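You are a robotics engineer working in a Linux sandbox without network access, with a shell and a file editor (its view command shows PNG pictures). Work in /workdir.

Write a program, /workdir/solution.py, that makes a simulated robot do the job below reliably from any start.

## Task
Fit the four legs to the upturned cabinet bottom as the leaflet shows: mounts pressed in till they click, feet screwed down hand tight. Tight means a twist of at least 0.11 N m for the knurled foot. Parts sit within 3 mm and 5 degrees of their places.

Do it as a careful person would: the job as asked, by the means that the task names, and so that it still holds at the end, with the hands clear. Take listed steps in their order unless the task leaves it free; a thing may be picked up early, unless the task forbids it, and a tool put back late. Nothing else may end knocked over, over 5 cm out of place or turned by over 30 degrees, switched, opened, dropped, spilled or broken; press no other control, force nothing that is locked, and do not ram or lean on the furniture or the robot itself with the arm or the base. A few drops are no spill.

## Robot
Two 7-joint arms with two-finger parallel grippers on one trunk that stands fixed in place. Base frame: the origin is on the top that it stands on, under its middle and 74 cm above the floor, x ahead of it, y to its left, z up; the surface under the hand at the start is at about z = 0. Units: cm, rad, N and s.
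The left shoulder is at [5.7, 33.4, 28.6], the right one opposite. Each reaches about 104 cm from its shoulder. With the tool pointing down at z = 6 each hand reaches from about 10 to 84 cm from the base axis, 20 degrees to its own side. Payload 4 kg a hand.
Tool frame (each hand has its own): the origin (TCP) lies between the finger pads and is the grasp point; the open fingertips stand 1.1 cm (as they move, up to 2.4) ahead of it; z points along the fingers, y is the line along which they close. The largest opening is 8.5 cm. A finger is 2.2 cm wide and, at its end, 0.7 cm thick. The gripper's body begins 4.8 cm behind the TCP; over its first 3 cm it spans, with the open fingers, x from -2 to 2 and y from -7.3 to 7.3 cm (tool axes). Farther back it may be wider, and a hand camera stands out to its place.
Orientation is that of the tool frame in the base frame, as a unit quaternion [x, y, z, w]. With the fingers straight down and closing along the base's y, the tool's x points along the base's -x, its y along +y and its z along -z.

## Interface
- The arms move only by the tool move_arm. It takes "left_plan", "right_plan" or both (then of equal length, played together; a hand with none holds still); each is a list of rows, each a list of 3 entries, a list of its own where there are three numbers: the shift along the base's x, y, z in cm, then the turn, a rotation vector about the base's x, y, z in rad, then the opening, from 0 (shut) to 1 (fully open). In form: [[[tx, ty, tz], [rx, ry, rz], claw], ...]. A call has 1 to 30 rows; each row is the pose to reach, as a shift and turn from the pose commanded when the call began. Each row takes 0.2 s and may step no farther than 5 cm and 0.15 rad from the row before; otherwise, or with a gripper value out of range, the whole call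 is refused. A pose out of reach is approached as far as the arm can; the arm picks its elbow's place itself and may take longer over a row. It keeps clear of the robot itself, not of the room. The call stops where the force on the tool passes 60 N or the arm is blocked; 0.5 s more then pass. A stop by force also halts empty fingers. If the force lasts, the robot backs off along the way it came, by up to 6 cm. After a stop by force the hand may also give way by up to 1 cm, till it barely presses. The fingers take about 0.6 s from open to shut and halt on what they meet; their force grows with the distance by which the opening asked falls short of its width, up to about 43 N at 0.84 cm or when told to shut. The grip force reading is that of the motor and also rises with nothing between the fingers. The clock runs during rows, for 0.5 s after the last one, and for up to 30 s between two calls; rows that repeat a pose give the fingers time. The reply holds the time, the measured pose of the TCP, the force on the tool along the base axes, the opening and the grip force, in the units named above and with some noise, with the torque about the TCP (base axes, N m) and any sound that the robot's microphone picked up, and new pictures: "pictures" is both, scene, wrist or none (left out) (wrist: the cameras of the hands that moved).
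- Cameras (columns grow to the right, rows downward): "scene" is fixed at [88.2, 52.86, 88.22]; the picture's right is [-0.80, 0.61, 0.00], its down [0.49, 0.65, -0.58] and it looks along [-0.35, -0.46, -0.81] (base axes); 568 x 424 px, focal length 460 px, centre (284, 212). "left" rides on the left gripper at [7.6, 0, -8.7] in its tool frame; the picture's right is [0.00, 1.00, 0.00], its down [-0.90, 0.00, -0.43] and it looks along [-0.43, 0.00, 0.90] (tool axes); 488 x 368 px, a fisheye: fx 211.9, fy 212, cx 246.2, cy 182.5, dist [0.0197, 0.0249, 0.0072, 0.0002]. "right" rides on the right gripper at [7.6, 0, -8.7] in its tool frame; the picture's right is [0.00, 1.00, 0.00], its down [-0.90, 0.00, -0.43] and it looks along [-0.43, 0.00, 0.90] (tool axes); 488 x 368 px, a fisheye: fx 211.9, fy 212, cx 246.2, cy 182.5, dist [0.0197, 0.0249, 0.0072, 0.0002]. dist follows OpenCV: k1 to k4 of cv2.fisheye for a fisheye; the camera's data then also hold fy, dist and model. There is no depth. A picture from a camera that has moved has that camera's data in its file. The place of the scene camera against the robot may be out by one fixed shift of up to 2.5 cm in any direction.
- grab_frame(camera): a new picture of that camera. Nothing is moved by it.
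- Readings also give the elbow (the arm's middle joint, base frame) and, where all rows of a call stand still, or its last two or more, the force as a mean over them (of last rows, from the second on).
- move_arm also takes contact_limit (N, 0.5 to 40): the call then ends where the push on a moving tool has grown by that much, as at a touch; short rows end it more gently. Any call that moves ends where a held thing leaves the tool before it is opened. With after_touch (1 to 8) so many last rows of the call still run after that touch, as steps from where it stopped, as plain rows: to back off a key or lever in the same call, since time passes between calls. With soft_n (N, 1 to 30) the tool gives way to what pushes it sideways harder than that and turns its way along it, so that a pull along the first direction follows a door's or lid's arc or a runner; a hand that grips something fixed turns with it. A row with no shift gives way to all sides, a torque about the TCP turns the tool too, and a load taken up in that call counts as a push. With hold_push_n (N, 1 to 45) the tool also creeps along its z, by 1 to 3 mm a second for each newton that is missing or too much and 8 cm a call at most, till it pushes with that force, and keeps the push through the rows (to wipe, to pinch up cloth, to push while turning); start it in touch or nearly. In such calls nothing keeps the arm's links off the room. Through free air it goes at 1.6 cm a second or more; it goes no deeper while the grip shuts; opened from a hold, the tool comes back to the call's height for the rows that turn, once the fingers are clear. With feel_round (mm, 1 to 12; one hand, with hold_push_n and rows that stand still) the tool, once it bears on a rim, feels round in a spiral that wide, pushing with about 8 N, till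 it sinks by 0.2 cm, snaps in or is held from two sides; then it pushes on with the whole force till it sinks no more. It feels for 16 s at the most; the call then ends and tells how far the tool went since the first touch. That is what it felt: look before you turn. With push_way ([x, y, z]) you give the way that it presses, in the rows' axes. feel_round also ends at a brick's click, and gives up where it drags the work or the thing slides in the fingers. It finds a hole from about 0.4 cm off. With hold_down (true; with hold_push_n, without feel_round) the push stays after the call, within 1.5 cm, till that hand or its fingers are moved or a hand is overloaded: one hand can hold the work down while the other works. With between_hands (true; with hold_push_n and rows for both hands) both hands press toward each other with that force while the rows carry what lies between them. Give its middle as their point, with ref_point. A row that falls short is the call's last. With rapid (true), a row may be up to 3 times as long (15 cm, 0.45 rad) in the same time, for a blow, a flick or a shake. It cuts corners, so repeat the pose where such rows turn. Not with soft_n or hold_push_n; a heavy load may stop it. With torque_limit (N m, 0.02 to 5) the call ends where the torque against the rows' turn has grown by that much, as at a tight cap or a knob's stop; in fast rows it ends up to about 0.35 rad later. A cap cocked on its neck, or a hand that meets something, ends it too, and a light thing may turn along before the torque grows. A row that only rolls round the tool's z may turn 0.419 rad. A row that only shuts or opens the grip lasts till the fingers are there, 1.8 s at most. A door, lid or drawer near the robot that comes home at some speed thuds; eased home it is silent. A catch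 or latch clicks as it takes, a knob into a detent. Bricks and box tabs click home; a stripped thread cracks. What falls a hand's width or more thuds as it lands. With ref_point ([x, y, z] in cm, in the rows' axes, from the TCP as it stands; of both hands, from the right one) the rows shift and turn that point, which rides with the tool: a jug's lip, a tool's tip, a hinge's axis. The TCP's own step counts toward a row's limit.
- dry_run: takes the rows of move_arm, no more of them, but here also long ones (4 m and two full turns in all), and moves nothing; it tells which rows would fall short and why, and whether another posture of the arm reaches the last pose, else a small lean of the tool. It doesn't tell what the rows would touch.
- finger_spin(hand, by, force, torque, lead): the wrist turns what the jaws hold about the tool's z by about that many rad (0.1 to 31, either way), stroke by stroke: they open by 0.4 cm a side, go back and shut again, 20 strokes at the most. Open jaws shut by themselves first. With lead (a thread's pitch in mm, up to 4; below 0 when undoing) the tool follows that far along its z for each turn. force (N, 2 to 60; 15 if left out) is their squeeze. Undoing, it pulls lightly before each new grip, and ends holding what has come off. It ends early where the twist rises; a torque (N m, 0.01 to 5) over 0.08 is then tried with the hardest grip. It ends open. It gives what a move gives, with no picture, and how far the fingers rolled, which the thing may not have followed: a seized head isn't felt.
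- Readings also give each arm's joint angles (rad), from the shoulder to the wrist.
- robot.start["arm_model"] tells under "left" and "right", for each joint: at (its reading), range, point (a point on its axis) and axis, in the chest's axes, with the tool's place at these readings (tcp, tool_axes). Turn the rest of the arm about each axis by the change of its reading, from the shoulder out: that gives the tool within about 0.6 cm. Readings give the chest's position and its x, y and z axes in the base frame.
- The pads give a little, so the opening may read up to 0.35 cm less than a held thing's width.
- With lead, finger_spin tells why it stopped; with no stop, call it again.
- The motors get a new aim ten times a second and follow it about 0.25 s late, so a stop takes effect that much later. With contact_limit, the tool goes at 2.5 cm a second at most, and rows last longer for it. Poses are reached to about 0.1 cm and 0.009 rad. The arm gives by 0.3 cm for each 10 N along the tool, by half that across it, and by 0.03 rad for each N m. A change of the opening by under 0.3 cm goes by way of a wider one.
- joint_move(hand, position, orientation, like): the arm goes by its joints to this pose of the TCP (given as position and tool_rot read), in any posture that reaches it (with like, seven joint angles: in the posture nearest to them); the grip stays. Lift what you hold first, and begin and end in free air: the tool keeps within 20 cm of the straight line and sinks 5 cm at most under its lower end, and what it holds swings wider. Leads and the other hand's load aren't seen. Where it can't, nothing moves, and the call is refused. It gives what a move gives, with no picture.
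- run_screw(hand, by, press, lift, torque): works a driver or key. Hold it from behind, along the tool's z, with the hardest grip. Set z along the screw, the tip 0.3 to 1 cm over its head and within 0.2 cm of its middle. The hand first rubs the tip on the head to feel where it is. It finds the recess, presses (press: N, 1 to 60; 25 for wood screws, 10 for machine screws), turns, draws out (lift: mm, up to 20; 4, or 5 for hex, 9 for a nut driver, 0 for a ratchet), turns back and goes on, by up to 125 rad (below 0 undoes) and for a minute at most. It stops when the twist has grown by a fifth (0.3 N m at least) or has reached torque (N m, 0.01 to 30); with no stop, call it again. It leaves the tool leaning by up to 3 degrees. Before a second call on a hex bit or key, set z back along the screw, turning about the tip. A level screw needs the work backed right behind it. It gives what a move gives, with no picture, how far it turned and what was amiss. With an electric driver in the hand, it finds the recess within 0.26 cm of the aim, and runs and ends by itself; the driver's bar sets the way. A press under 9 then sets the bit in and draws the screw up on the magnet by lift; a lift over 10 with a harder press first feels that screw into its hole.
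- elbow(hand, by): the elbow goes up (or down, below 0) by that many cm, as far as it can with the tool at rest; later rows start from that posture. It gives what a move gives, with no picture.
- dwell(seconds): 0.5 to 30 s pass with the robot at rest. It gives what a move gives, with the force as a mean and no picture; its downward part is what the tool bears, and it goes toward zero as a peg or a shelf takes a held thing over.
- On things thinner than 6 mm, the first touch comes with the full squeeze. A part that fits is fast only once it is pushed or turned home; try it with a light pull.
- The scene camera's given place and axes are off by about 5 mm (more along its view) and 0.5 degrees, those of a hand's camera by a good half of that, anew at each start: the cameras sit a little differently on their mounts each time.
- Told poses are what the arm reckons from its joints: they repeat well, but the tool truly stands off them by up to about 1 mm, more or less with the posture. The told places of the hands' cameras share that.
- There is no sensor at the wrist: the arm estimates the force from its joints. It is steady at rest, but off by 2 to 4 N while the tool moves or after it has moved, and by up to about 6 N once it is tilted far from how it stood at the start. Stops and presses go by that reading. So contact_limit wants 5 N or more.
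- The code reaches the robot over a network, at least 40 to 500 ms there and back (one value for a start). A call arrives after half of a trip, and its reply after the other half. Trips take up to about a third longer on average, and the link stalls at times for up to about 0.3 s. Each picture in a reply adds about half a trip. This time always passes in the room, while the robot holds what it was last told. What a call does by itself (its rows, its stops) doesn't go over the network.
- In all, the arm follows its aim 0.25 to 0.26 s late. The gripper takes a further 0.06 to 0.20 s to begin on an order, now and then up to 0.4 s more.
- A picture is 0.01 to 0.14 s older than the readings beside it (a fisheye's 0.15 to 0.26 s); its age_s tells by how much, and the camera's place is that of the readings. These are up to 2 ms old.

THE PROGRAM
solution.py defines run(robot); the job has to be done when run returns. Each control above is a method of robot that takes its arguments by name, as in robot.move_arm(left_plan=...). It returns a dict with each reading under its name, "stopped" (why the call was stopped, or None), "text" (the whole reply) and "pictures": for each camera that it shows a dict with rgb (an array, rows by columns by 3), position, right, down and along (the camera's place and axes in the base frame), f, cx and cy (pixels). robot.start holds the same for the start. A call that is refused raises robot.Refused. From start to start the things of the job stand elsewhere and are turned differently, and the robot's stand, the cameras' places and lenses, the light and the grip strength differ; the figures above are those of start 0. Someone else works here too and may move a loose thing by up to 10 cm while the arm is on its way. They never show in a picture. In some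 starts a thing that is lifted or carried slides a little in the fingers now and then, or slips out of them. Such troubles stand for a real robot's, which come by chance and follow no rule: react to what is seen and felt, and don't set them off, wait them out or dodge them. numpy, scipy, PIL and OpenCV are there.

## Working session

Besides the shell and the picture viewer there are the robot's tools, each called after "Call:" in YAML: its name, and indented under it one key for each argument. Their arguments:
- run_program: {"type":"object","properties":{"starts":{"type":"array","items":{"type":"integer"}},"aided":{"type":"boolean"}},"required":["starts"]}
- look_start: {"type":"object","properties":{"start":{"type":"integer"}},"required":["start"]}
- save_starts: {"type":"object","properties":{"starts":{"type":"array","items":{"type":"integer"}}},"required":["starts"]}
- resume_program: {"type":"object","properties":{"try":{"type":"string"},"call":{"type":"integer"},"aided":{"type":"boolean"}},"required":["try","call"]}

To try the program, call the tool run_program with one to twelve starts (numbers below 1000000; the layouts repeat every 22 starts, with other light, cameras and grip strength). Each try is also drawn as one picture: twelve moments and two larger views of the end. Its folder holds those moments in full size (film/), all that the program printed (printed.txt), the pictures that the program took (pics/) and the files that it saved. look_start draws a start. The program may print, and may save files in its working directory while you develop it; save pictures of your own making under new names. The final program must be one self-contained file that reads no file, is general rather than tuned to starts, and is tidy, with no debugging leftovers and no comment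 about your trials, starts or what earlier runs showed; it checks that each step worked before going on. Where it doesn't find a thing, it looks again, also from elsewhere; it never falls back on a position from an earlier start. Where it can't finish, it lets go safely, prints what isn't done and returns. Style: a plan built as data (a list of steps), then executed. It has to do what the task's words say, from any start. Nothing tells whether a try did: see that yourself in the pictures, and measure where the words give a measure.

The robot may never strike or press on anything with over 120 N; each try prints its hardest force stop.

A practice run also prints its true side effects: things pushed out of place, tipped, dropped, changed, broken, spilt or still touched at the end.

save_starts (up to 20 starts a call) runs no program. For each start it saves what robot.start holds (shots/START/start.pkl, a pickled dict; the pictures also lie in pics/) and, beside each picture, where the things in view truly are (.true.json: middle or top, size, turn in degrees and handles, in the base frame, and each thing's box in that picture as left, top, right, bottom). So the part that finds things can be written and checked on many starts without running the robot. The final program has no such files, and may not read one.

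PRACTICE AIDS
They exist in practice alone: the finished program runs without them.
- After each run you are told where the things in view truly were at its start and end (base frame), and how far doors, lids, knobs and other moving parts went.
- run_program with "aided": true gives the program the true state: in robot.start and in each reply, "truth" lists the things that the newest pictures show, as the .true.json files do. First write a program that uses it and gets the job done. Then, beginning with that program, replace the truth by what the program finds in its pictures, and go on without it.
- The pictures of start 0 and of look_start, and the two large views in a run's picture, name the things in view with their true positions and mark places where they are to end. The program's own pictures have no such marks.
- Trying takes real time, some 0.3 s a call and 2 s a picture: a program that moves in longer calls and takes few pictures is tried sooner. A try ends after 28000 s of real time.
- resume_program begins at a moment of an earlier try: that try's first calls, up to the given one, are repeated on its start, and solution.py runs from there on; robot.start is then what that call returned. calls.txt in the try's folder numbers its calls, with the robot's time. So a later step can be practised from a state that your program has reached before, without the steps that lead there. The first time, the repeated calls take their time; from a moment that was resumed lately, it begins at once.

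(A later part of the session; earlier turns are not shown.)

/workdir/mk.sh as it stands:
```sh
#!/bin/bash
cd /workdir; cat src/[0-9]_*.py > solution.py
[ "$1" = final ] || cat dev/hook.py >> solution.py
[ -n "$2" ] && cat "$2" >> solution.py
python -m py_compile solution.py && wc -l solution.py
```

```bash
cd /workdir; cat src/7_job.py
```

```text
# ---------------------------------------------------------------- the job

# Poses of the tool to look from, as: ahead of a place, to the hand's own side of it, height, turn, lean about y.
PANEL_LOOKS = [(0, 0, 22, 0, 0), (3, 0, 16, 0, -0.25), (0, 4, 18, 1.5, 0), (-2, 2, 20, 3.0, 0)]
SURVEY_LOOKS = [(6, 4, 22, 3.0, -0.1), (7, 22, 22, 3.0, 0), (7, 38, 22, 3.0, 0), (-6, 36, 24, 1.6, 0),
                (-10, 42, 24, 0.3, 0.2), (-10, 24, 24, 0.2, 0.2), (7, 18, 23, 0.1, 0), (7, 38, 23, 0.3, 0)]
CLOSE_LOOKS = [(3, 6, 19, 0.5, 0), (0, -3, 19, 1.6, 0), (-2, 5, 19, 3.0, 0), (2, 2, 19, 4.4, 0)]
STATION_LOOKS = [(0, 0, 22, turn, 0) for turn in (0.5, 2.5, 4.5)]

# Round the panel's middle: the corners of the bench, and the places that a survey sees poorly.
BENCH_CORNERS = np.array([[-42, -47], [25, 49]])
BLIND_SPOTS = np.array([[-33, -29], [-33, 29], [-30, 42], [-30, -41]])

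LOOSE, TIGHT = 0.04, 0.18   # N m; tight is the 0.11 asked for and a margin for the reading's noise


class Job:
    def __init__(self, robot):
        self.robot = robot
        self.hands = [Hand(robot, 'right', -1), Hand(robot, 'left', 1)]
        self.bench = Bench()
        self.vain_grips = []    # poses of the tool at which a pick came to nothing

    # ------------------------------------------------------------ getting about

    def route(self, hand, goal, width=None, then=()):
        """Stops to the goal, if there is a clear way and the arm can follow it and go on from there."""
        stops = find_route(hand, self.bench, hand.tool, goal, body_points(width or hand.width, hand.load))
        return stops if stops and hand.can_go([*stops, *then]) else None

    def go(self, hand, *goals):
        """Go to the first of the goals to which there is a way."""
        for goal in goals:
            stops = self.route(hand, goal)
            if stops:
                return hand.move(*stops)
        raise Trouble(f'the {hand.name} hand has no clear way')

    def go_aside(self, hand, position):
        """Go to a place off the work, with the wrist at ease if it can be."""
        self.go(hand, *[rolled(hand.upright(position), turn) for turn in (0, 2, -2)], pose(position, hand.tool[:3, :3]))

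    def park(self, hand):
        place = np.array([46, self.bench.panel[1, 3] + 47 * hand.side, 29])
        if np.linalg.norm(hand.tool[:3, 3] - place) > 8:
            self.go_aside(hand, place)

    def straighten(self, hand):
        """Unwind an arm high up before its shoulder, where that swings the hand least."""
        for x, z in ((37, 40), (34, 43)):
            if hand.is_wound_up():
                self.go_aside(hand, [x, hand.shoulder[1], z])
            if hand.is_wound_up():
                hand.unwind()

    def take_turn(self, hand):
        """Get the other arm out of this one's way, and this one ready."""
        for other in self.hands:
            if other is not hand:
                self.park(other)
        self.straighten(hand)

    def hand_for(self, point):
        return self.hands[int(point[1] > self.bench.panel[1, 3])]

    # ------------------------------------------------------------ looking

    def look_round(self, hand, place, looks):
        """Views from those of the looks round the place that the hand can get to."""
        self.take_turn(hand)
        views = []
        for ahead, aside, z, turn, lean in looks:
            axes = rot([0, lean, 0]) @ rot_z(turn * hand.side) @ DOWN
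            stops = self.route(hand, pose([place[0] + ahead, place[1] + aside * hand.side, z], axes), FULL_OPENING)
            if stops:
                hand.claw = 1.0
                hand.move(*stops)
                views.append(hand.look())
        return views

    def locate_panel(self):
        """Find the panel by its outline, which is coarse: a known pose is kept unless the panel has been moved."""
        bench = self.bench
        for hand in self.hands:
            for looks in ([(0, 0, 25, 0.1, 0)], [(0, 14, 28, 0.3, 0), (0, -8, 26, 0.3, 0), (4, 0, 25, 3.0, 0)]):
                panel, quality = find_panel(self.look_round(hand, bench.panel[:2, 3], looks))
                if quality > 0.5:
                    if level_distance(panel, bench.panel) > 0.8 or abs(heading(panel) - heading(bench.panel)) > 0.04:
                        bench.panel = panel
                    return
        raise Trouble('the panel is not to be seen')

    def get_bearings(self):
        """Find the panel, set both cameras right by its holes, and find the leaflet and the parts."""
        bench, views = self.bench, []
        self.locate_panel()
        for hand in self.hands:
            own = self.look_round(hand, bench.panel[:2, 3], PANEL_LOOKS + SURVEY_LOOKS)
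            panel, hand.mounting, holes = fit_holes(own, bench.panel, hand.mounting)
            if holes < 20:
                raise Trouble('too few holes are to be seen in the panel')
            bench.panel = pose(panel[:3, 3], rot_z(heading(panel)))
            views += own
        bench.board = shifted(bench.panel, -PANEL_TOP * UP)
        self.take_full_stock(views)

    def survey(self):
        self.locate_panel()
        middle = self.bench.board[:2, 3]
        self.take_full_stock([view for hand in self.hands for view in self.look_round(hand, middle, SURVEY_LOOKS)])

    def take_full_stock(self, views):
        """Find the leaflet and the loose parts; as long as one is missing, look closer where it may be."""
        bench, middle = self.bench, self.bench.board[:2, 3]
        bench.leaflet = find_leaflet(views, bench.board)[0]
        spots = self.take_stock(views, *(middle + BENCH_CORNERS))
        doubtful = [part.frame[:3, 3] for part in bench.loose if part.quality < SURE]
        for spot in doubtful + spots[:6] + list(middle + BLIND_SPOTS):
            if bench.missing():
                self.look_closer(spot)

    def take_stock(self, views, low, high):
        """Bring the loose parts between two corners up to date, and tell the grey spots that none explains."""
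        bench = self.bench
        for part in list(bench.loose):
            middle = part.frame[:3, 3]
            near = best_views(views, middle, 4)
            if len(near) > 1 and np.all((low < middle[:2]) & (middle[:2] < high)):
                bench.loose.remove(part)
                fit = polish(refine(part.kind, part.frame, near, others=bench.parts()), near, bench.parts())
                if fit.quality > SURE:
                    bench.loose.append(fit)
        parts, spots = find_parts(views, low, high, bench.parts(), bench.in_scenery)
        bench.loose += parts
        return spots

    def look_closer(self, spot):
        """Look at a place from several sides, leaning if it is very near or far, and take what is there into stock."""
        lean = math.atan2(np.clip(spot[0], 42, 58) - spot[0], 48)
        looks = [(ahead + z * math.sin(lean), aside, z * math.cos(lean), turn, lean)
                 for ahead, aside, z, turn, _ in CLOSE_LOOKS]
        low, high = self.bench.board[:2, 3] + BENCH_CORNERS
        views = self.look_round(self.hand_for(spot), spot, looks)
        self.take_stock(views, np.maximum(spot[:2] - 9, low), np.minimum(spot[:2] + 9, high))

    def measure_load(self, hand, view, thorough=False):
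        """Bring the held part's pose in the hand up to date; it may have slid or swung between the pads."""
        kind, others, slack = hand.load.kind, self.bench.parts(), (0.3, 0.3, 0.3, 0.1, 0.1, 0.3)
        fit = refine(kind, view.tool @ hand.load.frame, [view], others=others, slack=slack)
        if fit.quality < 0.55:
            starts = [view.tool @ pose([x, 0, z], rot([0, swing, 0])) @ hand.load.frame
                      for x in (-0.7, 0, 0.7) for z in (-0.5, 0.5, 1.5) for swing in (-0.3, 0, 0.3)]
            fits = [fit] + [refine(kind, start, [view], others=others) for start in starts]
            fit = max(fits, key=lambda part: part.evidence)
        if thorough:
            fit = polish(fit, [view], others, slack=slack)
        if fit.quality < LIKELY:
            raise Trouble(f'the {kind.name} does not sit well in the hand')
        hand.load.frame = np.linalg.inv(view.tool) @ fit.frame

    def measure_base(self, kind, number, view):
        """The pose of what takes the part at a station, as the view shows it."""
        base = self.bench.base(kind, number)
        if kind is MOUNT:
            one, other = (find_hole(view, apply(base, [side * PEG_SPAN, 0, 0]), 1.3) for side in (-1, 1))
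            if one is None or other is None or abs(np.linalg.norm(other - one) - 2 * PEG_SPAN) > 0.2:
                raise Trouble('the holes are not where they were')
            return pose((one + other) / 2, rot_z(math.atan2(other[1] - one[1], other[0] - one[0])))
        fit = refine(BELOW[kind], base, [view], (9, 6, 4, 3, 2, 2), self.bench.parts([(BELOW[kind], number)]),
                     slack=(1, 1, 0.02, 0.003, 0.003, 0.1 if kind is LEG else 0.003))
        if fit.quality < 0.5:
            raise Trouble(f'the {fit.kind.name} is not where it was')
        return fit.frame

    def see_fitted(self, hand, kind, number):
        """The pose of a leg or foot at its station, seen from here or else from round about; None if it isn't in."""
        bench = self.bench
        seat, others = bench.fitted_part(kind, number).frame, bench.parts([(kind, number)])
        depths = (0, THREAD_LENGTH / 2, THREAD_LENGTH) if kind is FOOT else (0,)
        for again in (False, True):
            views = self.look_round(hand, seat[:2, 3], STATION_LOOKS) if again else [hand.look()]
            fits = [refine(kind, shifted(seat, -depth * UP), views, others=others, slack=(0.3, 0.3, 0.4, 0.03, 0.03, 0.05))
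                    for depth in depths]
            fit = max(fits, key=lambda part: part.evidence)
            if fit.quality > 0.5 and level_distance(fit.frame, seat) < 0.45 and fit.frame[2, 3] < seat[2, 3] + 0.45:
                return fit.frame
        return None

    # ------------------------------------------------------------ taking and leaving parts

    def reach_for(self, kind, number):
        """Bring a hand to just behind a hold on a loose part of this kind, a near and sure one if it can be."""
        def reluctance(part):
            return (sum(distance(tool, part.frame) < 5 for tool in self.vain_grips), part.quality < SURE,
                    distance(part.frame, bench.panel) > 10, distance(part.frame, bench.station(number)))

        bench = self.bench
        for part in sorted((part for part in bench.loose if part.kind is kind), key=reluctance):
            for hand, hold, stands in hold_plans(self.hands, bench, part, number):
                tool, opened = hold.tool_at(part.frame), hold.width + FINGER_ROOM
                if any(distance(tool, vain) < 2 and np.trace(tool[:3, :3].T @ vain[:3, :3]) > 2.9 for vain in self.vain_grips):
                    continue
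                self.take_turn(hand)
                stops = self.route(hand, backed(tool, STAND_OFF), opened, then=[tool, shifted(tool, 11 * UP)])
                if stops:
                    hand.claw = opened / FULL_OPENING
                    hand.move(*stops)
                    return hand, part, hold, stands
        raise Trouble(f'no loose {kind.name} is to be seen that a hand can take')

    def pick(self, hand, part, hold):
        """Make sure that the part is still there, grip it and lift it."""
        kind, view = part.kind, hand.look()
        self.bench.loose.remove(part)
        self.vain_grips.append(hold.tool_at(part.frame))
        others = self.bench.parts()
        there = refine(kind, part.frame, [view], others=others, slack=(0.1, 0.1, 0.1, 0.05, 0.05, 0.3))
        if there.quality < LIKELY or distance(there.frame, part.frame) > 0.7:
            raise Trouble(f'the {kind.name} is no longer where it was')
        tool = hold.tool_at(matched(polish(there, [view, *part.views[:3]], others).frame, part.frame))
        hand.move(backed(tool, STAND_OFF))
        if hand.feel(tool, 10) and distance(hand.tool, tool) > 0.3:
            raise Trouble(f'the fingers met something on the way to the {kind.name}')
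        hand.set_fingers(0)
        if abs(hand.width - hold.width) > 0.45:
            raise Trouble(f'the fingers missed the {kind.name}')
        if hand.feel(shifted(hand.tool, 4 * UP), 20) and hand.width > hold.width - 0.45:
            raise Trouble(f'the {kind.name} is caught on something')
        hand.load = replace(hold)
        hand.check_load()
        self.vain_grips.pop()

    def let_go(self, hand):
        hand.load = None
        hand.set_fingers(hand.width + FINGER_ROOM)
        hand.move(backed(hand.tool, STAND_OFF), step=1.5)
        hand.move(shifted(hand.tool, 2 * UP))

    def put_down(self, hand, stands=None):
        """Leave the held part on the best of the stands that the hand can serve, and tell where."""
        load = hand.load
        stands = stands or self.bench.stands(load, math.inf)
        for home, tool in itertools.islice(placings(hand, self.bench.solids(), stands, load), 60):
            stops = self.route(hand, shifted(tool, 4 * UP), then=[tool, backed(tool, STAND_OFF)])
            if stops:
                break
        else:
            raise Trouble(f'there is no room to put the {load.kind.name} down')
        hand.move(*stops)
        try:
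            self.measure_load(hand, hand.look())
            tool = load.tool_at(home if load.kind is MOUNT and tilt(home) > 0.1 else matched(home, hand.tool @ load.frame))
            hand.move(shifted(tool, 1.5 * UP))
        except Trouble:
            if not hand.load:
                raise
        hand.feel(shifted(tool, -0.15 * UP), 7, 0.15)
        self.let_go(hand)
        return home[:3, 3]

    def carry_to_station(self, hand, number):
        """Take the held part beside its station, with a look at it over the bare panel; tell whether there is a way."""
        for middle, onward, tool in deliveries(hand, self.bench, hand.load, number):
            stops = self.route(hand, middle, then=[*onward, tool, shifted(tool, -hand.load.kind.entry * UP)])
            if stops:
                hand.move(*stops)
                self.measure_load(hand, hand.look(), thorough=True)
                hand.move(*onward)
                return True
        return False

    def insert(self, hand, number):
        """Line the held part up with its seat by sight, put it in and let go."""
        load, kind, beside = hand.load, hand.load.kind, hand.tool
        for misses in range(4):
            view = hand.look()
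            self.measure_load(hand, view, thorough=misses > 0)
            held = hand.tool @ load.frame
            seat = max(seats(kind, self.measure_base(kind, number, view)), key=lambda seat: seat[:3, 0] @ held[:3, 0])
            seat = seat if kind.symmetry else matched(seat, held)
            tool = load.tool_at(seat)
            hand.move(shifted(tool, (kind.entry + 2.5) * UP))
            hand.settle(shifted(tool, (kind.entry + 0.6) * UP))
            if self.press_in(hand, seat, search=misses > 0):
                self.bench.fitted[kind, number] = np.linalg.inv(self.bench.panel) @ seat
                return self.let_go(hand)
            hand.move(shifted(tool, (kind.entry + 3) * UP), beside, step=1.5)
        raise Trouble(f'the {kind.name} does not go in')

    def press_in(self, hand, seat, search):
        """Lower the held part into its seat, and tell whether it is home: a mount has to click."""
        def proud():
            return (hand.tool @ hand.load.frame)[2, 3] - seat[2, 3]

        kind, hand.latched = hand.load.kind, None
        hand.feel(shifted(hand.tool, -(proud() + 0.6) * UP), 8, 0.25)
        if search and proud() > 0.6 * kind.entry:
            hand.play([hand.tool] * 3, hold_push_n=10, feel_round=3, push_way=[0, 0, -1])
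        if kind is not MOUNT:
            return proud() < 0.4
        for force in (15, 28):
            if not hand.latched and proud() < 0.7 * kind.entry:
                hand.feel(shifted(hand.tool, -(proud() + 0.04 * force) * UP), force, 0.15)
        return hand.latched

    # ------------------------------------------------------------ screwing

    def spin(self, hand):
        """Spin the foot down with a light grip, and tell whether it has begun to resist."""
        reply = self.robot.finger_spin(hand=hand.name, by=28, force=5, torque=0.06, lead=10 * THREAD_PITCH)
        return bool(hand.read(reply)['stopped'])

    def tighten(self, hand):
        """Turn the foot on by a few degrees, and give the twist that it bore: the reading's drop at letting go."""
        hand.set_fingers(0)
        hand.play([rolled(hand.tool, 0.003 * row) for row in range(1, 31)], torque_limit=0.2)
        hand.play([hand.tool] * 3)
        loaded = hand.twist
        hand.set_fingers(hand.width + 1)
        return loaded - hand.twist

    def turn_till_tight(self, hand):
        """The last bit goes slowly, since a hard twist unlatches the mount. Gives the twist reached."""
        for _ in range(3):
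            if not any(self.spin(hand) for _ in range(3)):
                break
            twists = []
            while len(twists) < 4 or (len(twists) < 15 and max(twists[-4:]) > LOOSE):
                twists.append(self.tighten(hand))
                if twists[-1] >= TIGHT:
                    return twists[-1]
        raise Trouble('the foot does not come tight')

    def latch_again(self, hand):
        hand.set_fingers(0)
        for force in (15, 28):
            if not hand.latched:
                hand.feel(shifted(hand.tool, -0.05 * force * UP), force, 0.15)
        if not hand.latched:
            raise Trouble('the mount has popped out and does not click again')

    # ------------------------------------------------------------ the steps

    def fit(self, kind, number):
        """Fit a part at a station; one that can't go there as it is held is left on the panel and taken anew."""
        bench = self.bench
        if (kind, number) in bench.fitted:
            if kind is MOUNT or self.see_fitted(self.hand_for(bench.station(number)[:3, 3]), kind, number) is not None:
                return
            del bench.fitted[kind, number]
            self.survey()
        for _ in range(6):
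            hand, part, hold, stands = self.reach_for(kind, number)
            self.pick(hand, part, hold)
            if stands is None and self.carry_to_station(hand, number):
                self.insert(hand, number)
                if kind is not MOUNT and self.see_fitted(hand, kind, number) is None:
                    raise Trouble(f'the {kind.name} did not stay in its place')
                return
            self.look_closer(self.put_down(hand, stands))
        raise Trouble(f'the {kind.name} does not come to lie so that it can be fitted')

    def screw_down(self, number):
        seat = self.bench.fitted_part(FOOT, number).frame[:3, 3]
        hand = self.hand_for(seat)
        hold = hold_at(FOOT, FOOT_WIDTH, hand.upright(seat)[:3, :3], FOOT_RIM)
        above = hold.tool_at(pose(seat + STAND_OFF * UP))
        self.take_turn(hand)
        hand.claw = (FOOT_WIDTH + FINGER_ROOM) / FULL_OPENING
        self.go(hand, above)
        foot = self.see_fitted(hand, FOOT, number)
        if foot is None:
            raise Trouble('the foot is not on its leg')
        if distance(hand.tool, above) > 1:
            self.go(hand, above)
        tool = hold.tool_at(pose(foot[:3, 3]))
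        hand.move(shifted(tool, 2 * UP))
        hand.settle(tool)
        hand.latched = True
        twist = self.turn_till_tight(hand)
        if not hand.latched:
            self.latch_again(hand)
        self.let_go(hand)
        foot = self.see_fitted(hand, FOOT, number)
        if foot is None or foot[2, 3] > seat[2] - THREAD_LENGTH + 0.45:
            raise Trouble('the foot has not gone all the way down')
        self.bench.fitted[FOOT, number] = shifted(self.bench.fitted[FOOT, number], -THREAD_LENGTH * UP)
        print(f'Foot {number + 1} is down and bore a twist of {twist:.2f} N m.')

    def clear_hands(self):
        for hand in self.hands:
            self.park(hand)

    def empty_hands(self):
        """Put down what is held, and draw the hands back from the bench."""
        for hand in self.hands:
            if hand.load and hand.still_holds():
                hand.feel(shifted(hand.tool, 3 * UP), 20)
                self.put_down(hand)
            elif hand.tool[2, 3] < 16:
                if hand.claw == 0:
                    hand.set_fingers(hand.width + FINGER_ROOM)
                hand.feel(backed(hand.tool, STAND_OFF), 20)

    def recover(self):
        self.empty_hands()
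        if self.bench.board is not None:
            self.survey()

    def lower_loads(self):
        """What could not be put down on the panel is lowered till it touches, and left there."""
        for hand in self.hands:
            if hand.load:
                hand.feel(shifted(hand.tool, -hand.tool[2, 3] * UP), 7)
                self.let_go(hand)


def make_plan():
    """The steps, each as its name and its calls."""
    numbers = range(len(STATIONS))
    return ([('find the panel and the parts', [(Job.get_bearings,)])]
            + [(f'press in mount {k + 1}', [(Job.fit, MOUNT, k)]) for k in numbers]
            + [(f'put in leg {k + 1}', [(Job.fit, LEG, k)]) for k in numbers]
            + [(f'screw on foot {k + 1}', [(Job.fit, FOOT, k), (Job.screw_down, k)]) for k in numbers]
            + [('take the hands away', [(Job.clear_hands,)])])


def attempt(job, name, calls):
    """Make the calls, and tell whether all went well. Whatever goes wrong, the robot must get to let go."""
    try:
        for action, *arguments in calls:
            action(job, *arguments)
        return True
    except Exception as trouble:
        print(f'{name}: {trouble}')
        return False


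def run(robot):
    job, plan = Job(robot), make_plan()
    for index, (name, calls) in enumerate(plan):
        if not attempt(job, name, calls) and not any(attempt(job, name, [(Job.recover,), *calls]) for _ in range(6)):
            for action in (Job.empty_hands, Job.lower_loads, Job.clear_hands):
                attempt(job, 'let go', [(action,)])
            print('Not done: ' + '; '.join(name for name, _ in plan[index:]))
            return
    print('All four legs are fitted.')
```

```bash
cd /workdir; ./mk.sh
```

```text
1570 solution.py
```

Call:
run_program:
  starts: [102,104,106,112,113,5009,11,1,4,6]
  aided: true

```text
start 102: the program ran to its end; ended at 1418 s after 483 calls; force stops 0; side effects: none; picture: runs/020_start102/film.png
truly, at the start (base frame, cm): cabinet leg middle [65.5, 23.5, 5.2], turned 110.0 degrees; cabinet leg middle [67.6, 35.3, 4.3], turned -77.0 degrees; cabinet leg middle [52.0, 26.2, 5.2], turned 7.0 degrees; cabinet leg middle [42.3, 40.4, 5.2], turned 25.0 degrees; leg mount middle [65.2, -27.7, 2.9], turned 87.0 degrees; leg mount middle [68.9, -38.1, 2.4], turned 92.0 degrees; leg mount middle [45.9, -27.0, 3.1], turned 180.0 degrees; leg mount middle [55.6, -42.2, 2.9], turned -60.0 degrees; knurled foot middle [35.5, -27.0, 3.1], turned 90.0 degrees; knurled foot middle [26.1, -27.7, 2.0], turned 94.0 degrees; knurled foot middle [45.1, 22.0, 2.9], turned 166.0 degrees; knurled foot middle [32.7, 24.5, 2.9], turned 148.0 degrees; cabinet bottom panel middle [48.0, -2.0, 1.8], turned 90.0 degrees; leg job board middle [48.5, -2.0, 1.9], turned 90.0 degrees; leg leaflet middle [20.2, -2.0, 13.3], turned 90.0 degrees
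truly, at the end (base frame, cm): cabinet leg middle [57.2, -13.2, 7.5], turned 88.0 degrees; cabinet leg middle [38.8, 9.2, 7.5], turned -92.0 degrees; cabinet leg middle [57.2, 9.2, 7.5], turned -3.0 degrees; cabinet leg middle [38.8, -13.2, 7.5], turned -93.0 degrees; leg mount middle [57.2, -13.2, 3.5], turned 90.0 degrees; leg mount middle [38.8, 9.2, 3.5], turned 91.0 degrees; leg mount middle [57.2, 9.2, 3.5], turned 90.0 degrees; leg mount middle [38.8, -13.2, 3.5], turned -90.0 degrees; knurled foot middle [57.2, -13.2, 11.1], turned 118.0 degrees; knurled foot middle [38.8, -13.2, 11.2], turned -149.0 degrees; knurled foot middle [57.2, 9.2, 11.2], turned 157.0 degrees; knurled foot middle [38.8, 9.2, 11.1], turned 111.0 degrees; crew t-shirt middle [36.9, -61.7, 4.6], its own corners (two of the hem, then the upper outer ends) [[23.6, -62.1, 0.6], [37.7, -60.2, 0.5], [27.4, -71.9, 0.8], [28.9, -56.2, 0.5]], the middle of its top edge [50.2, -64.9, 1.3], 14% lying open; washing tray middle [23.0, -63.5, 2.5], turned 90.0 degrees
Foot 1 is down and bore a twist of 0.22 N m.
Foot 2 is down and bore a twist of 0.18 N m.
Foot 3 is down and bore a twist of 0.18 N m.
Foot 4 is down and bore a twist of 0.25 N m.
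All four legs are fitted.

start 104: the program ran to its end; ended at 1341 s after 497 calls; force stops 0; side effects: none; picture: runs/020_start104/film.png
truly, at the start (base frame, cm): cabinet leg middle [37.2, 35.5, 5.2], turned -62.0 degrees; cabinet leg middle [69.1, 36.7, 5.2], turned 115.0 degrees; cabinet leg middle [48.0, 44.0, 5.2], turned -109.0 degrees; cabinet leg middle [52.8, 31.4, 5.2], turned -52.0 degrees; leg mount middle [60.8, -21.6, 3.1], turned 74.0 degrees; leg mount middle [70.6, -30.7, 2.4], turned -74.0 degrees; leg mount middle [50.9, -22.0, 3.1], turned 180.0 degrees; leg mount middle [49.2, -37.6, 2.9], turned -33.0 degrees; knurled foot middle [39.4, -37.3, 2.9], turned -84.0 degrees; knurled foot middle [32.1, -22.8, 2.0], turned -108.0 degrees; knurled foot middle [41.2, 27.5, 3.0], turned 88.0 degrees; knurled foot middle [57.1, 45.7, 2.9], turned -92.0 degrees; cabinet bottom panel middle [53.0, 3.0, 1.8], turned 90.0 degrees; leg job board middle [53.5, 3.0, 1.9], turned 90.0 degrees; leg leaflet middle [23.1, 5.1, 13.3], turned 91.0 degrees
truly, at the end (base frame, cm): cabinet leg middle [43.8, -8.2, 7.5], turned -93.0 degrees; cabinet leg middle [62.2, 14.2, 7.5], turned 87.0 degrees; cabinet leg middle [43.8, 14.2, 7.5], turned 178.0 degrees; cabinet leg middle [62.2, -8.2, 7.5], turned -92.0 degrees; leg mount middle [62.2, -8.2, 3.5], turned 90.0 degrees; leg mount middle [43.8, 14.2, 3.5], turned -90.0 degrees; leg mount middle [62.2, 14.2, 3.5], turned 90.0 degrees; leg mount middle [43.8, -8.2, 3.5], turned -90.0 degrees; knurled foot middle [43.8, -8.2, 11.2], turned -73.0 degrees; knurled foot middle [62.2, -8.2, 11.2], turned -128.0 degrees; knurled foot middle [62.2, 14.2, 11.2], turned 60.0 degrees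; knurled foot middle [43.8, 14.2, 11.1], turned -126.0 degrees; crew t-shirt middle [41.9, -56.7, 4.6], its own corners (two of the hem, then the upper outer ends) [[28.6, -57.1, 0.6], [42.7, -55.2, 0.5], [32.4, -66.9, 0.8], [33.9, -51.2, 0.5]], the middle of its top edge [55.2, -59.9, 1.3], 14% lying open; washing tray middle [28.0, -58.5, 2.5], turned 90.0 degrees; crew t-shirt middle [14.1, -60.3, 4.6], its own corners (two of the hem, then the upper outer ends) [[27.3, -60.0, 0.6], [13.3, -61.8, 0.5], [23.6, -50.1, 0.8], [22.1, -65.9, 0.5]], the middle of its top edge [0.8, -57.1, 1.3], 14% lying open
Foot 1 is down and bore a twist of 0.22 N m.
Foot 2 is down and bore a twist of 0.19 N m.
Foot 3 is down and bore a twist of 0.25 N m.
Foot 4 is down and bore a twist of 0.19 N m.
All four legs are fitted.

start 106: the program ran to its end; ended at 1217 s after 476 calls; force stops 0; side effects: none; picture: runs/020_start106/film.png
truly, at the start (base frame, cm): cabinet leg middle [67.6, 9.4, 4.3], turned 67.0 degrees; cabinet leg middle [53.8, 41.0, 5.2], turned 56.0 degrees; cabinet leg middle [23.2, 23.0, 1.6], turned 92.0 degrees; cabinet leg middle [46.2, 41.1, 5.2], turned 127.0 degrees; leg mount middle [57.7, -27.0, 3.1], turned 180.0 degrees; leg mount middle [59.2, -32.8, 2.8], turned 0.0 degrees; leg mount middle [45.9, -27.0, 3.1], turned 180.0 degrees; leg mount middle [59.9, -46.2, 2.4], turned -117.0 degrees; knurled foot middle [29.0, -34.2, 2.0], turned 15.0 degrees; knurled foot middle [38.1, -42.9, 2.9], turned -10.0 degrees; knurled foot middle [45.6, 24.3, 2.9], turned -177.0 degrees; knurled foot middle [38.4, 41.0, 2.9], turned 75.0 degrees; cabinet bottom panel middle [48.0, -2.0, 1.8], turned 90.0 degrees; leg job board middle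 [48.5, -2.0, 1.9], turned 90.0 degrees; leg leaflet middle [18.3, -3.5, 13.3], turned 94.0 degrees; crew t-shirt middle [36.9, -61.7, 4.6], its own corners (two of the hem, then the upper outer ends) [[23.6, -62.1, 0.6], [37.7, -60.2, 0.5], [27.4, -71.9, 0.8], [28.9, -56.2, 0.5]], the middle of its top edge [50.2, -64.9, 1.3], 14% lying open
truly, at the end (base frame, cm): cabinet leg middle [57.2, -13.2, 7.5], turned 87.0 degrees; cabinet leg middle [57.2, 9.2, 7.5], turned -2.0 degrees; cabinet leg middle [38.8, -13.2, 7.5], turned -92.0 degrees; cabinet leg middle [38.8, 9.2, 7.5], turned 87.0 degrees; leg mount middle [57.2, -13.2, 3.5], turned 90.0 degrees; leg mount middle [38.8, -13.2, 3.5], turned -90.0 degrees; leg mount middle [57.2, 9.2, 3.5], turned 90.0 degrees; leg mount middle [38.8, 9.2, 3.5], turned -90.0 degrees; knurled foot middle [57.2, -13.2, 11.1], turned 49.0 degrees; knurled foot middle [38.8, -13.2, 11.2], turned 85.0 degrees; knurled foot middle [57.2, 9.2, 11.1], turned 153.0 degrees; knurled foot middle [38.8, 9.2, 11.2], turned 47.0 degrees; crew t-shirt middle [36.9, -61.7, 4.6], its own corners (two of the hem, then the upper outer ends) [[23.6, -62.1, 0.6], [37.7, -60.2, 0.5], [27.4, -71.9, 0.8], [28.9, -56.2, 0.5]], the middle of its top edge [50.2, -64.9, 1.3], 14% lying open; washing tray middle [23.0, -63.5, 2.5], turned 90.0 degrees
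Foot 1 is down and bore a twist of 0.21 N m.
Foot 2 is down and bore a twist of 0.23 N m.
Foot 3 is down and bore a twist of 0.18 N m.
Foot 4 is down and bore a twist of 0.18 N m.
All four legs are fitted.

start 112: the program ran to its end; ended at 1414 s after 597 calls; force stops 0; side effects: none; picture: runs/020_start112/film.png
truly, at the start (base frame, cm): cabinet leg middle [68.9, 19.8, 5.2], turned -109.0 degrees; cabinet leg middle [68.5, 34.6, 5.2], turned 92.0 degrees; cabinet leg middle [28.4, 31.8, 1.6], turned 80.0 degrees; cabinet leg middle [42.5, 39.3, 5.2], turned 150.0 degrees; leg mount middle [71.3, -11.0, 2.0], turned -89.0 degrees; leg mount middle [66.2, -36.7, 3.1], turned -54.0 degrees; leg mount middle [50.9, -27.0, 3.1], turned 180.0 degrees; leg mount middle [48.8, -35.8, 3.1], turned -70.0 degrees; knurled foot middle [40.5, -27.0, 3.1], turned 90.0 degrees; knurled foot middle [37.1, -36.6, 3.0], turned -152.0 degrees; knurled foot middle [58.6, 31.7, 2.9], turned -83.0 degrees; knurled foot middle [46.8, 28.0, 3.0], turned 33.0 degrees; leg leaflet middle [24.7, -3.7, 13.3], turned 90.0 degrees; cabinet bottom panel middle [53.0, -2.0, 1.8], turned 90.0 degrees; leg job board middle [53.5, -2.0, 1.9], turned 90.0 degrees
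truly, at the end (base frame, cm): cabinet leg middle [62.2, -13.2, 7.5], turned -92.0 degrees; cabinet leg middle [62.2, 9.2, 7.5], turned 87.0 degrees; cabinet leg middle [43.8, -13.2, 7.5], turned -2.0 degrees; cabinet leg middle [43.8, 9.2, 7.5], turned 88.0 degrees; leg mount middle [62.2, -13.2, 3.5], turned -90.0 degrees; leg mount middle [43.8, 9.2, 3.5], turned -90.0 degrees; leg mount middle [62.2, 9.2, 3.5], turned 90.0 degrees; leg mount middle [43.8, -13.2, 3.5], turned -90.0 degrees; knurled foot middle [62.2, -13.2, 11.2], turned 134.0 degrees; knurled foot middle [43.8, -13.2, 11.2], turned -89.0 degrees; knurled foot middle [62.2, 9.2, 11.2], turned -94.0 degrees; knurled foot middle [43.8, 9.2, 11.2], turned 46.0 degrees; crew t-shirt middle [41.9, -61.7, 4.6], its own corners (two of the hem, then the upper outer ends) [[28.6, -62.1, 0.6], [42.7, -60.2, 0.5], [32.4, -71.9, 0.8], [33.9, -56.2, 0.5]], the middle of its top edge [55.2, -64.9, 1.3], 14% lying open; washing tray middle [28.0, -63.5, 2.5], turned 90.0 degrees; crew t-shirt middle [14.1, -65.3, 4.6], its own corners (two of the hem, then the upper outer ends) [[27.3, -65.0, 0.6], [13.3, -66.8, 0.5], [23.6, -55.1, 0.8], [22.1, -70.9, 0.5]], the middle of its top edge [0.8, -62.1, 1.3], 14% lying open
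press in mount 3: the mount slipped out of the right hand
put in leg 2: the leg slipped out of the left hand
Foot 1 is down and bore a twist of 0.19 N m.
Foot 2 is down and bore a twist of 0.18 N m.
Foot 3 is down and bore a twist of 0.21 N m.
Foot 4 is down and bore a twist of 0.19 N m.
All four legs are fitted.

start 113: the program ran to its end; ended at 1316 s after 480 calls; force stops 0; side effects: none; picture: runs/020_start113/film.png
truly, at the start (base frame, cm): cabinet leg middle [73.3, 3.4, 4.3], turned 83.0 degrees; cabinet leg middle [70.2, 20.7, 5.2], turned 39.0 degrees; cabinet leg middle [70.3, 29.9, 5.2], turned 45.0 degrees; cabinet leg middle [38.9, 30.2, 5.2], turned 144.0 degrees; leg mount middle [71.7, -27.0, 2.2], turned -73.0 degrees; leg mount middle [62.7, -40.1, 2.8], turned -175.0 degrees; leg mount middle [61.4, -27.7, 3.1], turned 85.0 degrees; leg mount middle [50.9, -36.5, 3.1], turned 180.0 degrees; knurled foot middle [33.5, -27.7, 1.9], turned -136.0 degrees; knurled foot middle [34.4, -40.9, 2.0], turned -54.0 degrees; knurled foot middle [43.3, 39.4, 2.9], turned -25.0 degrees; knurled foot middle [52.2, 39.8, 2.9], turned -117.0 degrees; leg leaflet middle [25.2, -2.0, 13.3], turned 90.0 degrees; cabinet bottom panel middle [53.0, -2.0, 1.8], turned 90.0 degrees; leg job board middle [53.5, -2.0, 1.9], turned 90.0 degrees; crew t-shirt middle [41.9, -61.7, 4.6], its own corners (two of the hem, then the upper outer ends) [[28.6, -62.1, 0.6], [42.7, -60.2, 0.5], [32.4, -71.9, 0.8], [33.9, -56.2, 0.5]], the middle of its top edge [55.2, -64.9, 1.3], 14% lying open
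truly, at the end (base frame, cm): cabinet leg middle [62.2, -13.2, 7.5], turned 87.0 degrees; cabinet leg middle [62.2, 9.2, 7.5], turned -2.0 degrees; cabinet leg middle [43.8, 9.2, 7.5], turned -2.0 degrees; cabinet leg middle [43.8, -13.2, 7.5], turned 88.0 degrees; leg mount middle [62.2, 9.2, 3.5], turned 90.0 degrees; leg mount middle [43.8, 9.2, 3.5], turned -90.0 degrees; leg mount middle [62.2, -13.2, 3.5], turned 90.0 degrees; leg mount middle [43.8, -13.2, 3.5], turned 90.0 degrees; knurled foot middle [62.2, -13.2, 11.2], turned 159.0 degrees; knurled foot middle [43.8, -13.2, 11.1], turned -15.0 degrees; knurled foot middle [43.8, 9.2, 11.1], turned -57.0 degrees; knurled foot middle [62.2, 9.2, 11.1], turned -145.0 degrees; crew t-shirt middle [41.9, -61.7, 4.6], its own corners (two of the hem, then the upper outer ends) [[28.6, -62.1, 0.6], [42.7, -60.2, 0.5], [32.4, -71.9, 0.8], [33.9, -56.2, 0.5]], the middle of its top edge [55.2, -64.9, 1.3], 14% lying open; washing tray middle [28.0, -63.5, 2.5], turned 90.0 degrees; crew t-shirt middle [14.1, -65.3, 4.6], its own corners (two of the hem, then the upper outer ends) [[27.3, -65.0, 0.6], [13.3, -66.8, 0.5], [23.6, -55.1, 0.8], [22.1, -70.9, 0.5]], the middle of its top edge [0.8, -62.1, 1.3], 14% lying open
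Foot 1 is down and bore a twist of 0.21 N m.
Foot 2 is down and bore a twist of 0.18 N m.
Foot 3 is down and bore a twist of 0.26 N m.
Foot 4 is down and bore a twist of 0.19 N m.
All four legs are fitted.

start 5009: the program ran to its end; ended at 1189 s after 439 calls; force stops 0; side effects: none; picture: runs/020_start5009/film.png
truly, at the start (base frame, cm): cabinet leg middle [38.5, 35.9, 5.2], turned 157.0 degrees; cabinet leg middle [48.4, 45.7, 5.2], turned 178.0 degrees; cabinet leg middle [72.6, 16.7, 4.3], turned -155.0 degrees; cabinet leg middle [58.2, 32.7, 5.2], turned -31.0 degrees; leg mount middle [62.7, -22.0, 3.1], turned 180.0 degrees; leg mount middle [67.8, -39.7, 2.4], turned 53.0 degrees; leg mount middle [50.9, -22.0, 3.1], turned 180.0 degrees; leg mount middle [47.7, -32.5, 3.1], turned 92.0 degrees; knurled foot middle [31.6, -31.6, 2.0], turned -32.0 degrees; knurled foot middle [34.2, -23.0, 2.0], turned 88.0 degrees; knurled foot middle [68.6, 30.9, 2.9], turned -133.0 degrees; knurled foot middle [55.3, 44.4, 2.9], turned -49.0 degrees; cabinet bottom panel middle [53.0, 3.0, 1.8], turned 90.0 degrees; leg job board middle [53.5, 3.0, 1.9], turned 90.0 degrees; leg leaflet middle [22.4, 4.8, 13.3], turned 96.0 degrees
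truly, at the end (base frame, cm): cabinet leg middle [43.8, -8.2, 7.5], turned 88.0 degrees; cabinet leg middle [43.8, 14.2, 7.5], turned 88.0 degrees; cabinet leg middle [62.2, -8.2, 7.5], turned 177.0 degrees; cabinet leg middle [62.2, 14.2, 7.5], turned -92.0 degrees; leg mount middle [62.2, -8.2, 3.5], turned 90.0 degrees; leg mount middle [43.8, 14.2, 3.5], turned 90.0 degrees; leg mount middle [62.2, 14.2, 3.5], turned 90.0 degrees; leg mount middle [43.8, -8.2, 3.5], turned 90.0 degrees; knurled foot middle [43.8, -8.2, 11.1], turned 36.0 degrees; knurled foot middle [62.2, -8.2, 11.1], turned 116.0 degrees; knurled foot middle [62.2, 14.2, 11.1], turned -175.0 degrees; knurled foot middle [43.8, 14.2, 11.2], turned -79.0 degrees; crew t-shirt middle [41.9, -56.7, 4.6], its own corners (two of the hem, then the upper outer ends) [[28.6, -57.1, 0.6], [42.7, -55.2, 0.5], [32.4, -66.9, 0.8], [33.9, -51.2, 0.5]], the middle of its top edge [55.2, -59.9, 1.3], 14% lying open; washing tray middle [28.0, -58.5, 2.5], turned 90.0 degrees; crew t-shirt middle [14.1, -60.3, 4.6], its own corners (two of the hem, then the upper outer ends) [[27.3, -60.0, 0.6], [13.3, -61.8, 0.5], [23.6, -50.1, 0.8], [22.1, -65.9, 0.5]], the middle of its top edge [0.8, -57.1, 1.3], 14% lying open
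Foot 1 is down and bore a twist of 0.20 N m.
Foot 2 is down and bore a twist of 0.26 N m.
Foot 3 is down and bore a twist of 0.20 N m.
Foot 4 is down and bore a twist of 0.26 N m.
All four legs are fitted.

start 11: the program ran to its end; ended at 1709 s after 711 calls; force stops 0; side effects: none; picture: runs/020_start11/film.png
truly, at the start (base frame, cm): cabinet leg middle [45.8, 31.5, 5.2], turned -16.0 degrees; cabinet leg middle [59.8, 46.3, 5.2], turned 108.0 degrees; cabinet leg middle [69.7, 33.6, 5.2], turned -81.0 degrees; cabinet leg middle [58.6, 40.4, 5.2], turned 128.0 degrees; leg mount middle [67.6, -38.3, 2.9], turned -9.0 degrees; leg mount middle [63.2, -22.7, 3.1], turned -87.0 degrees; leg mount middle [50.9, -22.0, 3.1], turned 180.0 degrees; leg mount middle [71.3, -20.2, 2.4], turned 70.0 degrees; knurled foot middle [36.6, -25.9, 2.9], turned -39.0 degrees; knurled foot middle [34.5, -37.0, 2.0], turned -12.0 degrees; knurled foot middle [34.2, 30.5, 2.0], turned 42.0 degrees; knurled foot middle [45.0, 44.7, 2.9], turned -14.0 degrees; leg leaflet middle [23.1, 1.1, 13.3], turned 94.0 degrees; cabinet bottom panel middle [53.0, 3.0, 1.8], turned 90.0 degrees; leg job board middle [53.5, 3.0, 1.9], turned 90.0 degrees
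truly, at the end (base frame, cm): cabinet leg middle [62.2, 14.2, 7.5], turned -2.0 degrees; cabinet leg middle [43.8, 14.2, 7.5], turned 178.0 degrees; cabinet leg middle [62.2, -8.2, 7.5], turned -3.0 degrees; cabinet leg middle [43.8, -8.2, 7.5], turned 88.0 degrees; leg mount middle [43.8, 14.2, 3.5], turned -90.0 degrees; leg mount middle [62.2, -8.2, 3.5], turned -90.0 degrees; leg mount middle [43.8, -8.2, 3.5], turned 90.0 degrees; leg mount middle [62.2, 14.2, 3.5], turned 90.0 degrees; knurled foot middle [62.2, -8.2, 11.1], turned -58.0 degrees; knurled foot middle [43.8, -8.2, 11.1], turned -5.0 degrees; knurled foot middle [43.8, 14.2, 11.2], turned -11.0 degrees; knurled foot middle [62.2, 14.2, 11.1], turned -62.0 degrees; crew t-shirt middle [41.9, -56.7, 4.6], its own corners (two of the hem, then the upper outer ends) [[28.6, -57.1, 0.6], [42.7, -55.2, 0.5], [32.4, -66.9, 0.8], [33.9, -51.2, 0.5]], the middle of its top edge [55.2, -59.9, 1.3], 14% lying open; washing tray middle [28.0, -58.5, 2.5], turned 90.0 degrees; crew t-shirt middle [14.1, -60.3, 4.6], its own corners (two of the hem, then the upper outer ends) [[27.3, -60.0, 0.6], [13.3, -61.8, 0.5], [23.6, -50.1, 0.8], [22.1, -65.9, 0.5]], the middle of its top edge [0.8, -57.1, 1.3], 14% lying open
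put in leg 1: the leg slipped out of the left hand
put in leg 4: the leg slipped out of the left hand
put in leg 4: no loose leg is to be seen that a hand can take
Foot 1 is down and bore a twist of 0.20 N m.
screw on foot 2: the foot slipped out of the left hand
Foot 2 is down and bore a twist of 0.20 N m.
Foot 3 is down and bore a twist of 0.21 N m.
Foot 4 is down and bore a twist of 0.18 N m.
All four legs are fitted.

start 1: the program ran to its end; ended at 1185 s after 443 calls; force stops 0; side effects: none; picture: runs/020_start1/film.png
truly, at the start (base frame, cm): cabinet leg middle [44.4, 38.6, 5.2], turned 121.0 degrees; cabinet leg middle [55.6, 40.4, 5.2], turned -74.0 degrees; cabinet leg middle [32.8, 24.8, 4.3], turned 70.0 degrees; cabinet leg middle [72.8, 4.8, 4.3], turned 17.0 degrees; leg mount middle [70.1, -26.0, 2.4], turned 113.0 degrees; leg mount middle [63.5, -42.4, 2.9], turned -115.0 degrees; leg mount middle [50.9, -27.0, 3.1], turned 180.0 degrees; leg mount middle [48.7, -42.4, 2.9], turned 105.0 degrees; knurled foot middle [32.4, -31.8, 2.0], turned 172.0 degrees; knurled foot middle [38.6, -43.6, 2.9], turned 68.0 degrees; knurled foot middle [58.8, 21.4, 2.9], turned -95.0 degrees; knurled foot middle [66.6, 39.7, 2.9], turned 88.0 degrees; cabinet bottom panel middle [53.0, -2.0, 1.8], turned 90.0 degrees; leg job board middle [53.5, -2.0, 1.9], turned 90.0 degrees; leg leaflet middle [20.6, -3.8, 13.3], turned 80.0 degrees; crew t-shirt middle [41.9, -61.7, 4.6], its own corners (two of the hem, then the upper outer ends) [[28.6, -62.1, 0.6], [42.7, -60.2, 0.5], [32.4, -71.9, 0.8], [33.9, -56.2, 0.5]], the middle of its top edge [55.2, -64.9, 1.3], 14% lying open
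truly, at the end (base frame, cm): cabinet leg middle [43.8, 9.2, 7.5], turned 88.0 degrees; cabinet leg middle [62.2, 9.2, 7.5], turned -92.0 degrees; cabinet leg middle [43.8, -13.2, 7.5], turned -2.0 degrees; cabinet leg middle [62.2, -13.2, 7.5], turned -3.0 degrees; leg mount middle [62.2, -13.2, 3.5], turned 90.0 degrees; leg mount middle [43.8, 9.2, 3.5], turned -90.0 degrees; leg mount middle [62.2, 9.2, 3.5], turned 90.0 degrees; leg mount middle [43.8, -13.2, 3.5], turned 90.0 degrees; knurled foot middle [43.8, -13.2, 11.2], turned -121.0 degrees; knurled foot middle [43.8, 9.2, 11.1], turned 84.0 degrees; knurled foot middle [62.2, -13.2, 11.1], turned -142.0 degrees; knurled foot middle [62.2, 9.2, 11.2], turned 62.0 degrees; crew t-shirt middle [41.9, -61.7, 4.6], its own corners (two of the hem, then the upper outer ends) [[28.6, -62.1, 0.6], [42.7, -60.2, 0.5], [32.4, -71.9, 0.8], [33.9, -56.2, 0.5]], the middle of its top edge [55.2, -64.9, 1.3], 14% lying open; washing tray middle [28.0, -63.5, 2.5], turned 90.0 degrees; crew t-shirt middle [14.1, -65.3, 4.6], its own corners (two of the hem, then the upper outer ends) [[27.3, -65.0, 0.6], [13.3, -66.8, 0.5], [23.6, -55.1, 0.8], [22.1, -70.9, 0.5]], the middle of its top edge [0.8, -62.1, 1.3], 14% lying open
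Foot 1 is down and bore a twist of 0.19 N m.
Foot 2 is down and bore a twist of 0.19 N m.
Foot 3 is down and bore a twist of 0.18 N m.
Foot 4 is down and bore a twist of 0.21 N m.
All four legs are fitted.

start 4: the program ran to its end; ended at 1439 s after 527 calls; force stops 0; side effects: none; picture: runs/020_start4/film.png
truly, at the start (base frame, cm): cabinet leg middle [43.2, 30.7, 5.2], turned -106.0 degrees; cabinet leg middle [68.1, 36.3, 5.2], turned -40.0 degrees; cabinet leg middle [72.3, 29.0, 4.3], turned -41.0 degrees; cabinet leg middle [51.4, 32.4, 5.2], turned 65.0 degrees; leg mount middle [73.0, -7.7, 2.0], turned -72.0 degrees; leg mount middle [62.7, -31.5, 3.1], turned -180.0 degrees; leg mount middle [31.6, -35.5, 2.0], turned -93.0 degrees; leg mount middle [64.7, -41.1, 2.4], turned -118.0 degrees; knurled foot middle [51.0, -34.3, 2.9], turned -53.0 degrees; knurled foot middle [33.1, -24.9, 2.0], turned 4.0 degrees; knurled foot middle [34.4, 30.2, 2.0], turned -157.0 degrees; knurled foot middle [67.6, 43.4, 2.9], turned -96.0 degrees; leg leaflet middle [24.1, 1.0, 13.3], turned 88.0 degrees; cabinet bottom panel middle [53.0, 3.0, 1.8], turned 90.0 degrees; leg job board middle [53.5, 3.0, 1.9], turned 90.0 degrees
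truly, at the end (base frame, cm): cabinet leg middle [43.8, -8.2, 7.5], turned 178.0 degrees; cabinet leg middle [43.8, 14.2, 7.5], turned -92.0 degrees; cabinet leg middle [62.2, -8.2, 7.5], turned -92.0 degrees; cabinet leg middle [62.2, 14.2, 7.5], turned -2.0 degrees; leg mount middle [62.2, -8.2, 3.5], turned -90.0 degrees; leg mount middle [62.2, 14.2, 3.5], turned 90.0 degrees; leg mount middle [43.8, -8.2, 3.5], turned -90.0 degrees; leg mount middle [43.8, 14.2, 3.5], turned -90.0 degrees; knurled foot middle [62.2, -8.2, 11.2], turned 10.0 degrees; knurled foot middle [43.8, -8.2, 11.1], turned 93.0 degrees; knurled foot middle [43.8, 14.2, 11.1], turned 159.0 degrees; knurled foot middle [62.2, 14.2, 11.1], turned -122.0 degrees; crew t-shirt middle [41.9, -56.7, 4.6], its own corners (two of the hem, then the upper outer ends) [[28.6, -57.1, 0.6], [42.7, -55.2, 0.5], [32.4, -66.9, 0.8], [33.9, -51.2, 0.5]], the middle of its top edge [55.2, -59.9, 1.3], 14% lying open; washing tray middle [28.0, -58.5, 2.5], turned 90.0 degrees; crew t-shirt middle [14.1, -60.3, 4.6], its own corners (two of the hem, then the upper outer ends) [[27.4, -59.9, 0.6], [13.3, -61.8, 0.5], [23.6, -50.1, 0.8], [22.1, -65.8, 0.5]], the middle of its top edge [0.8, -57.1, 1.3], 14% lying open
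press in mount 3: the mount is no longer where it was
Foot 1 is down and bore a twist of 0.21 N m.
Foot 2 is down and bore a twist of 0.22 N m.
Foot 3 is down and bore a twist of 0.18 N m.
Foot 4 is down and bore a twist of 0.21 N m.
All four legs are fitted.

start 6: the program ran to its end; ended at 1248 s after 493 calls; force stops 0; side effects: none; picture: runs/020_start6/film.png
truly, at the start (base frame, cm): cabinet leg middle [69.4, 39.5, 5.2], turned -18.0 degrees; cabinet leg middle [69.0, 28.5, 5.2], turned 70.0 degrees; cabinet leg middle [39.5, 44.7, 5.2], turned -132.0 degrees; cabinet leg middle [52.9, 42.8, 5.2], turned 76.0 degrees; leg mount middle [71.5, -21.0, 2.4], turned 69.0 degrees; leg mount middle [68.0, -36.5, 2.8], turned 57.0 degrees; leg mount middle [56.4, -22.3, 3.1], turned 85.0 degrees; leg mount middle [50.9, -31.5, 3.1], turned 180.0 degrees; knurled foot middle [32.2, -26.1, 2.0], turned -99.0 degrees; knurled foot middle [37.5, -37.8, 2.9], turned 177.0 degrees; knurled foot middle [48.4, 30.8, 3.0], turned -161.0 degrees; knurled foot middle [34.9, 28.8, 1.9], turned -176.0 degrees; cabinet bottom panel middle [53.0, 3.0, 1.8], turned 90.0 degrees; leg job board middle [53.5, 3.0, 1.9], turned 90.0 degrees; leg leaflet middle [20.8, 1.3, 13.3], turned 85.0 degrees
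truly, at the end (base frame, cm): cabinet leg middle [62.2, 14.2, 7.5], turned -92.0 degrees; cabinet leg middle [62.2, -8.2, 7.5], turned 87.0 degrees; cabinet leg middle [43.8, 14.2, 7.5], turned 178.0 degrees; cabinet leg middle [43.8, -8.2, 7.5], turned -3.0 degrees; leg mount middle [62.2, 14.2, 3.5], turned 90.0 degrees; leg mount middle [43.8, 14.2, 3.5], turned 90.0 degrees; leg mount middle [62.2, -8.2, 3.5], turned 90.0 degrees; leg mount middle [43.8, -8.2, 3.5], turned 90.0 degrees; knurled foot middle [62.2, -8.2, 11.1], turned -65.0 degrees; knurled foot middle [43.8, -8.2, 11.1], turned -162.0 degrees; knurled foot middle [62.2, 14.2, 11.1], turned -94.0 degrees; knurled foot middle [43.8, 14.2, 11.1], turned 35.0 degrees; crew t-shirt middle [41.9, -56.7, 4.6], its own corners (two of the hem, then the upper outer ends) [[28.6, -57.1, 0.6], [42.7, -55.2, 0.5], [32.4, -66.9, 0.8], [33.9, -51.2, 0.5]], the middle of its top edge [55.2, -59.9, 1.3], 14% lying open; washing tray middle [28.0, -58.5, 2.5], turned 90.0 degrees; crew t-shirt middle [14.1, -60.3, 4.6], its own corners (two of the hem, then the upper outer ends) [[27.3, -60.0, 0.6], [13.3, -61.8, 0.5], [23.6, -50.1, 0.8], [22.1, -65.9, 0.5]], the middle of its top edge [0.8, -57.1, 1.3], 14% lying open
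Foot 1 is down and bore a twist of 0.23 N m.
Foot 2 is down and bore a twist of 0.24 N m.
Foot 3 is down and bore a twist of 0.27 N m.
Foot 4 is down and bore a twist of 0.21 N m.
All four legs are fitted.
```

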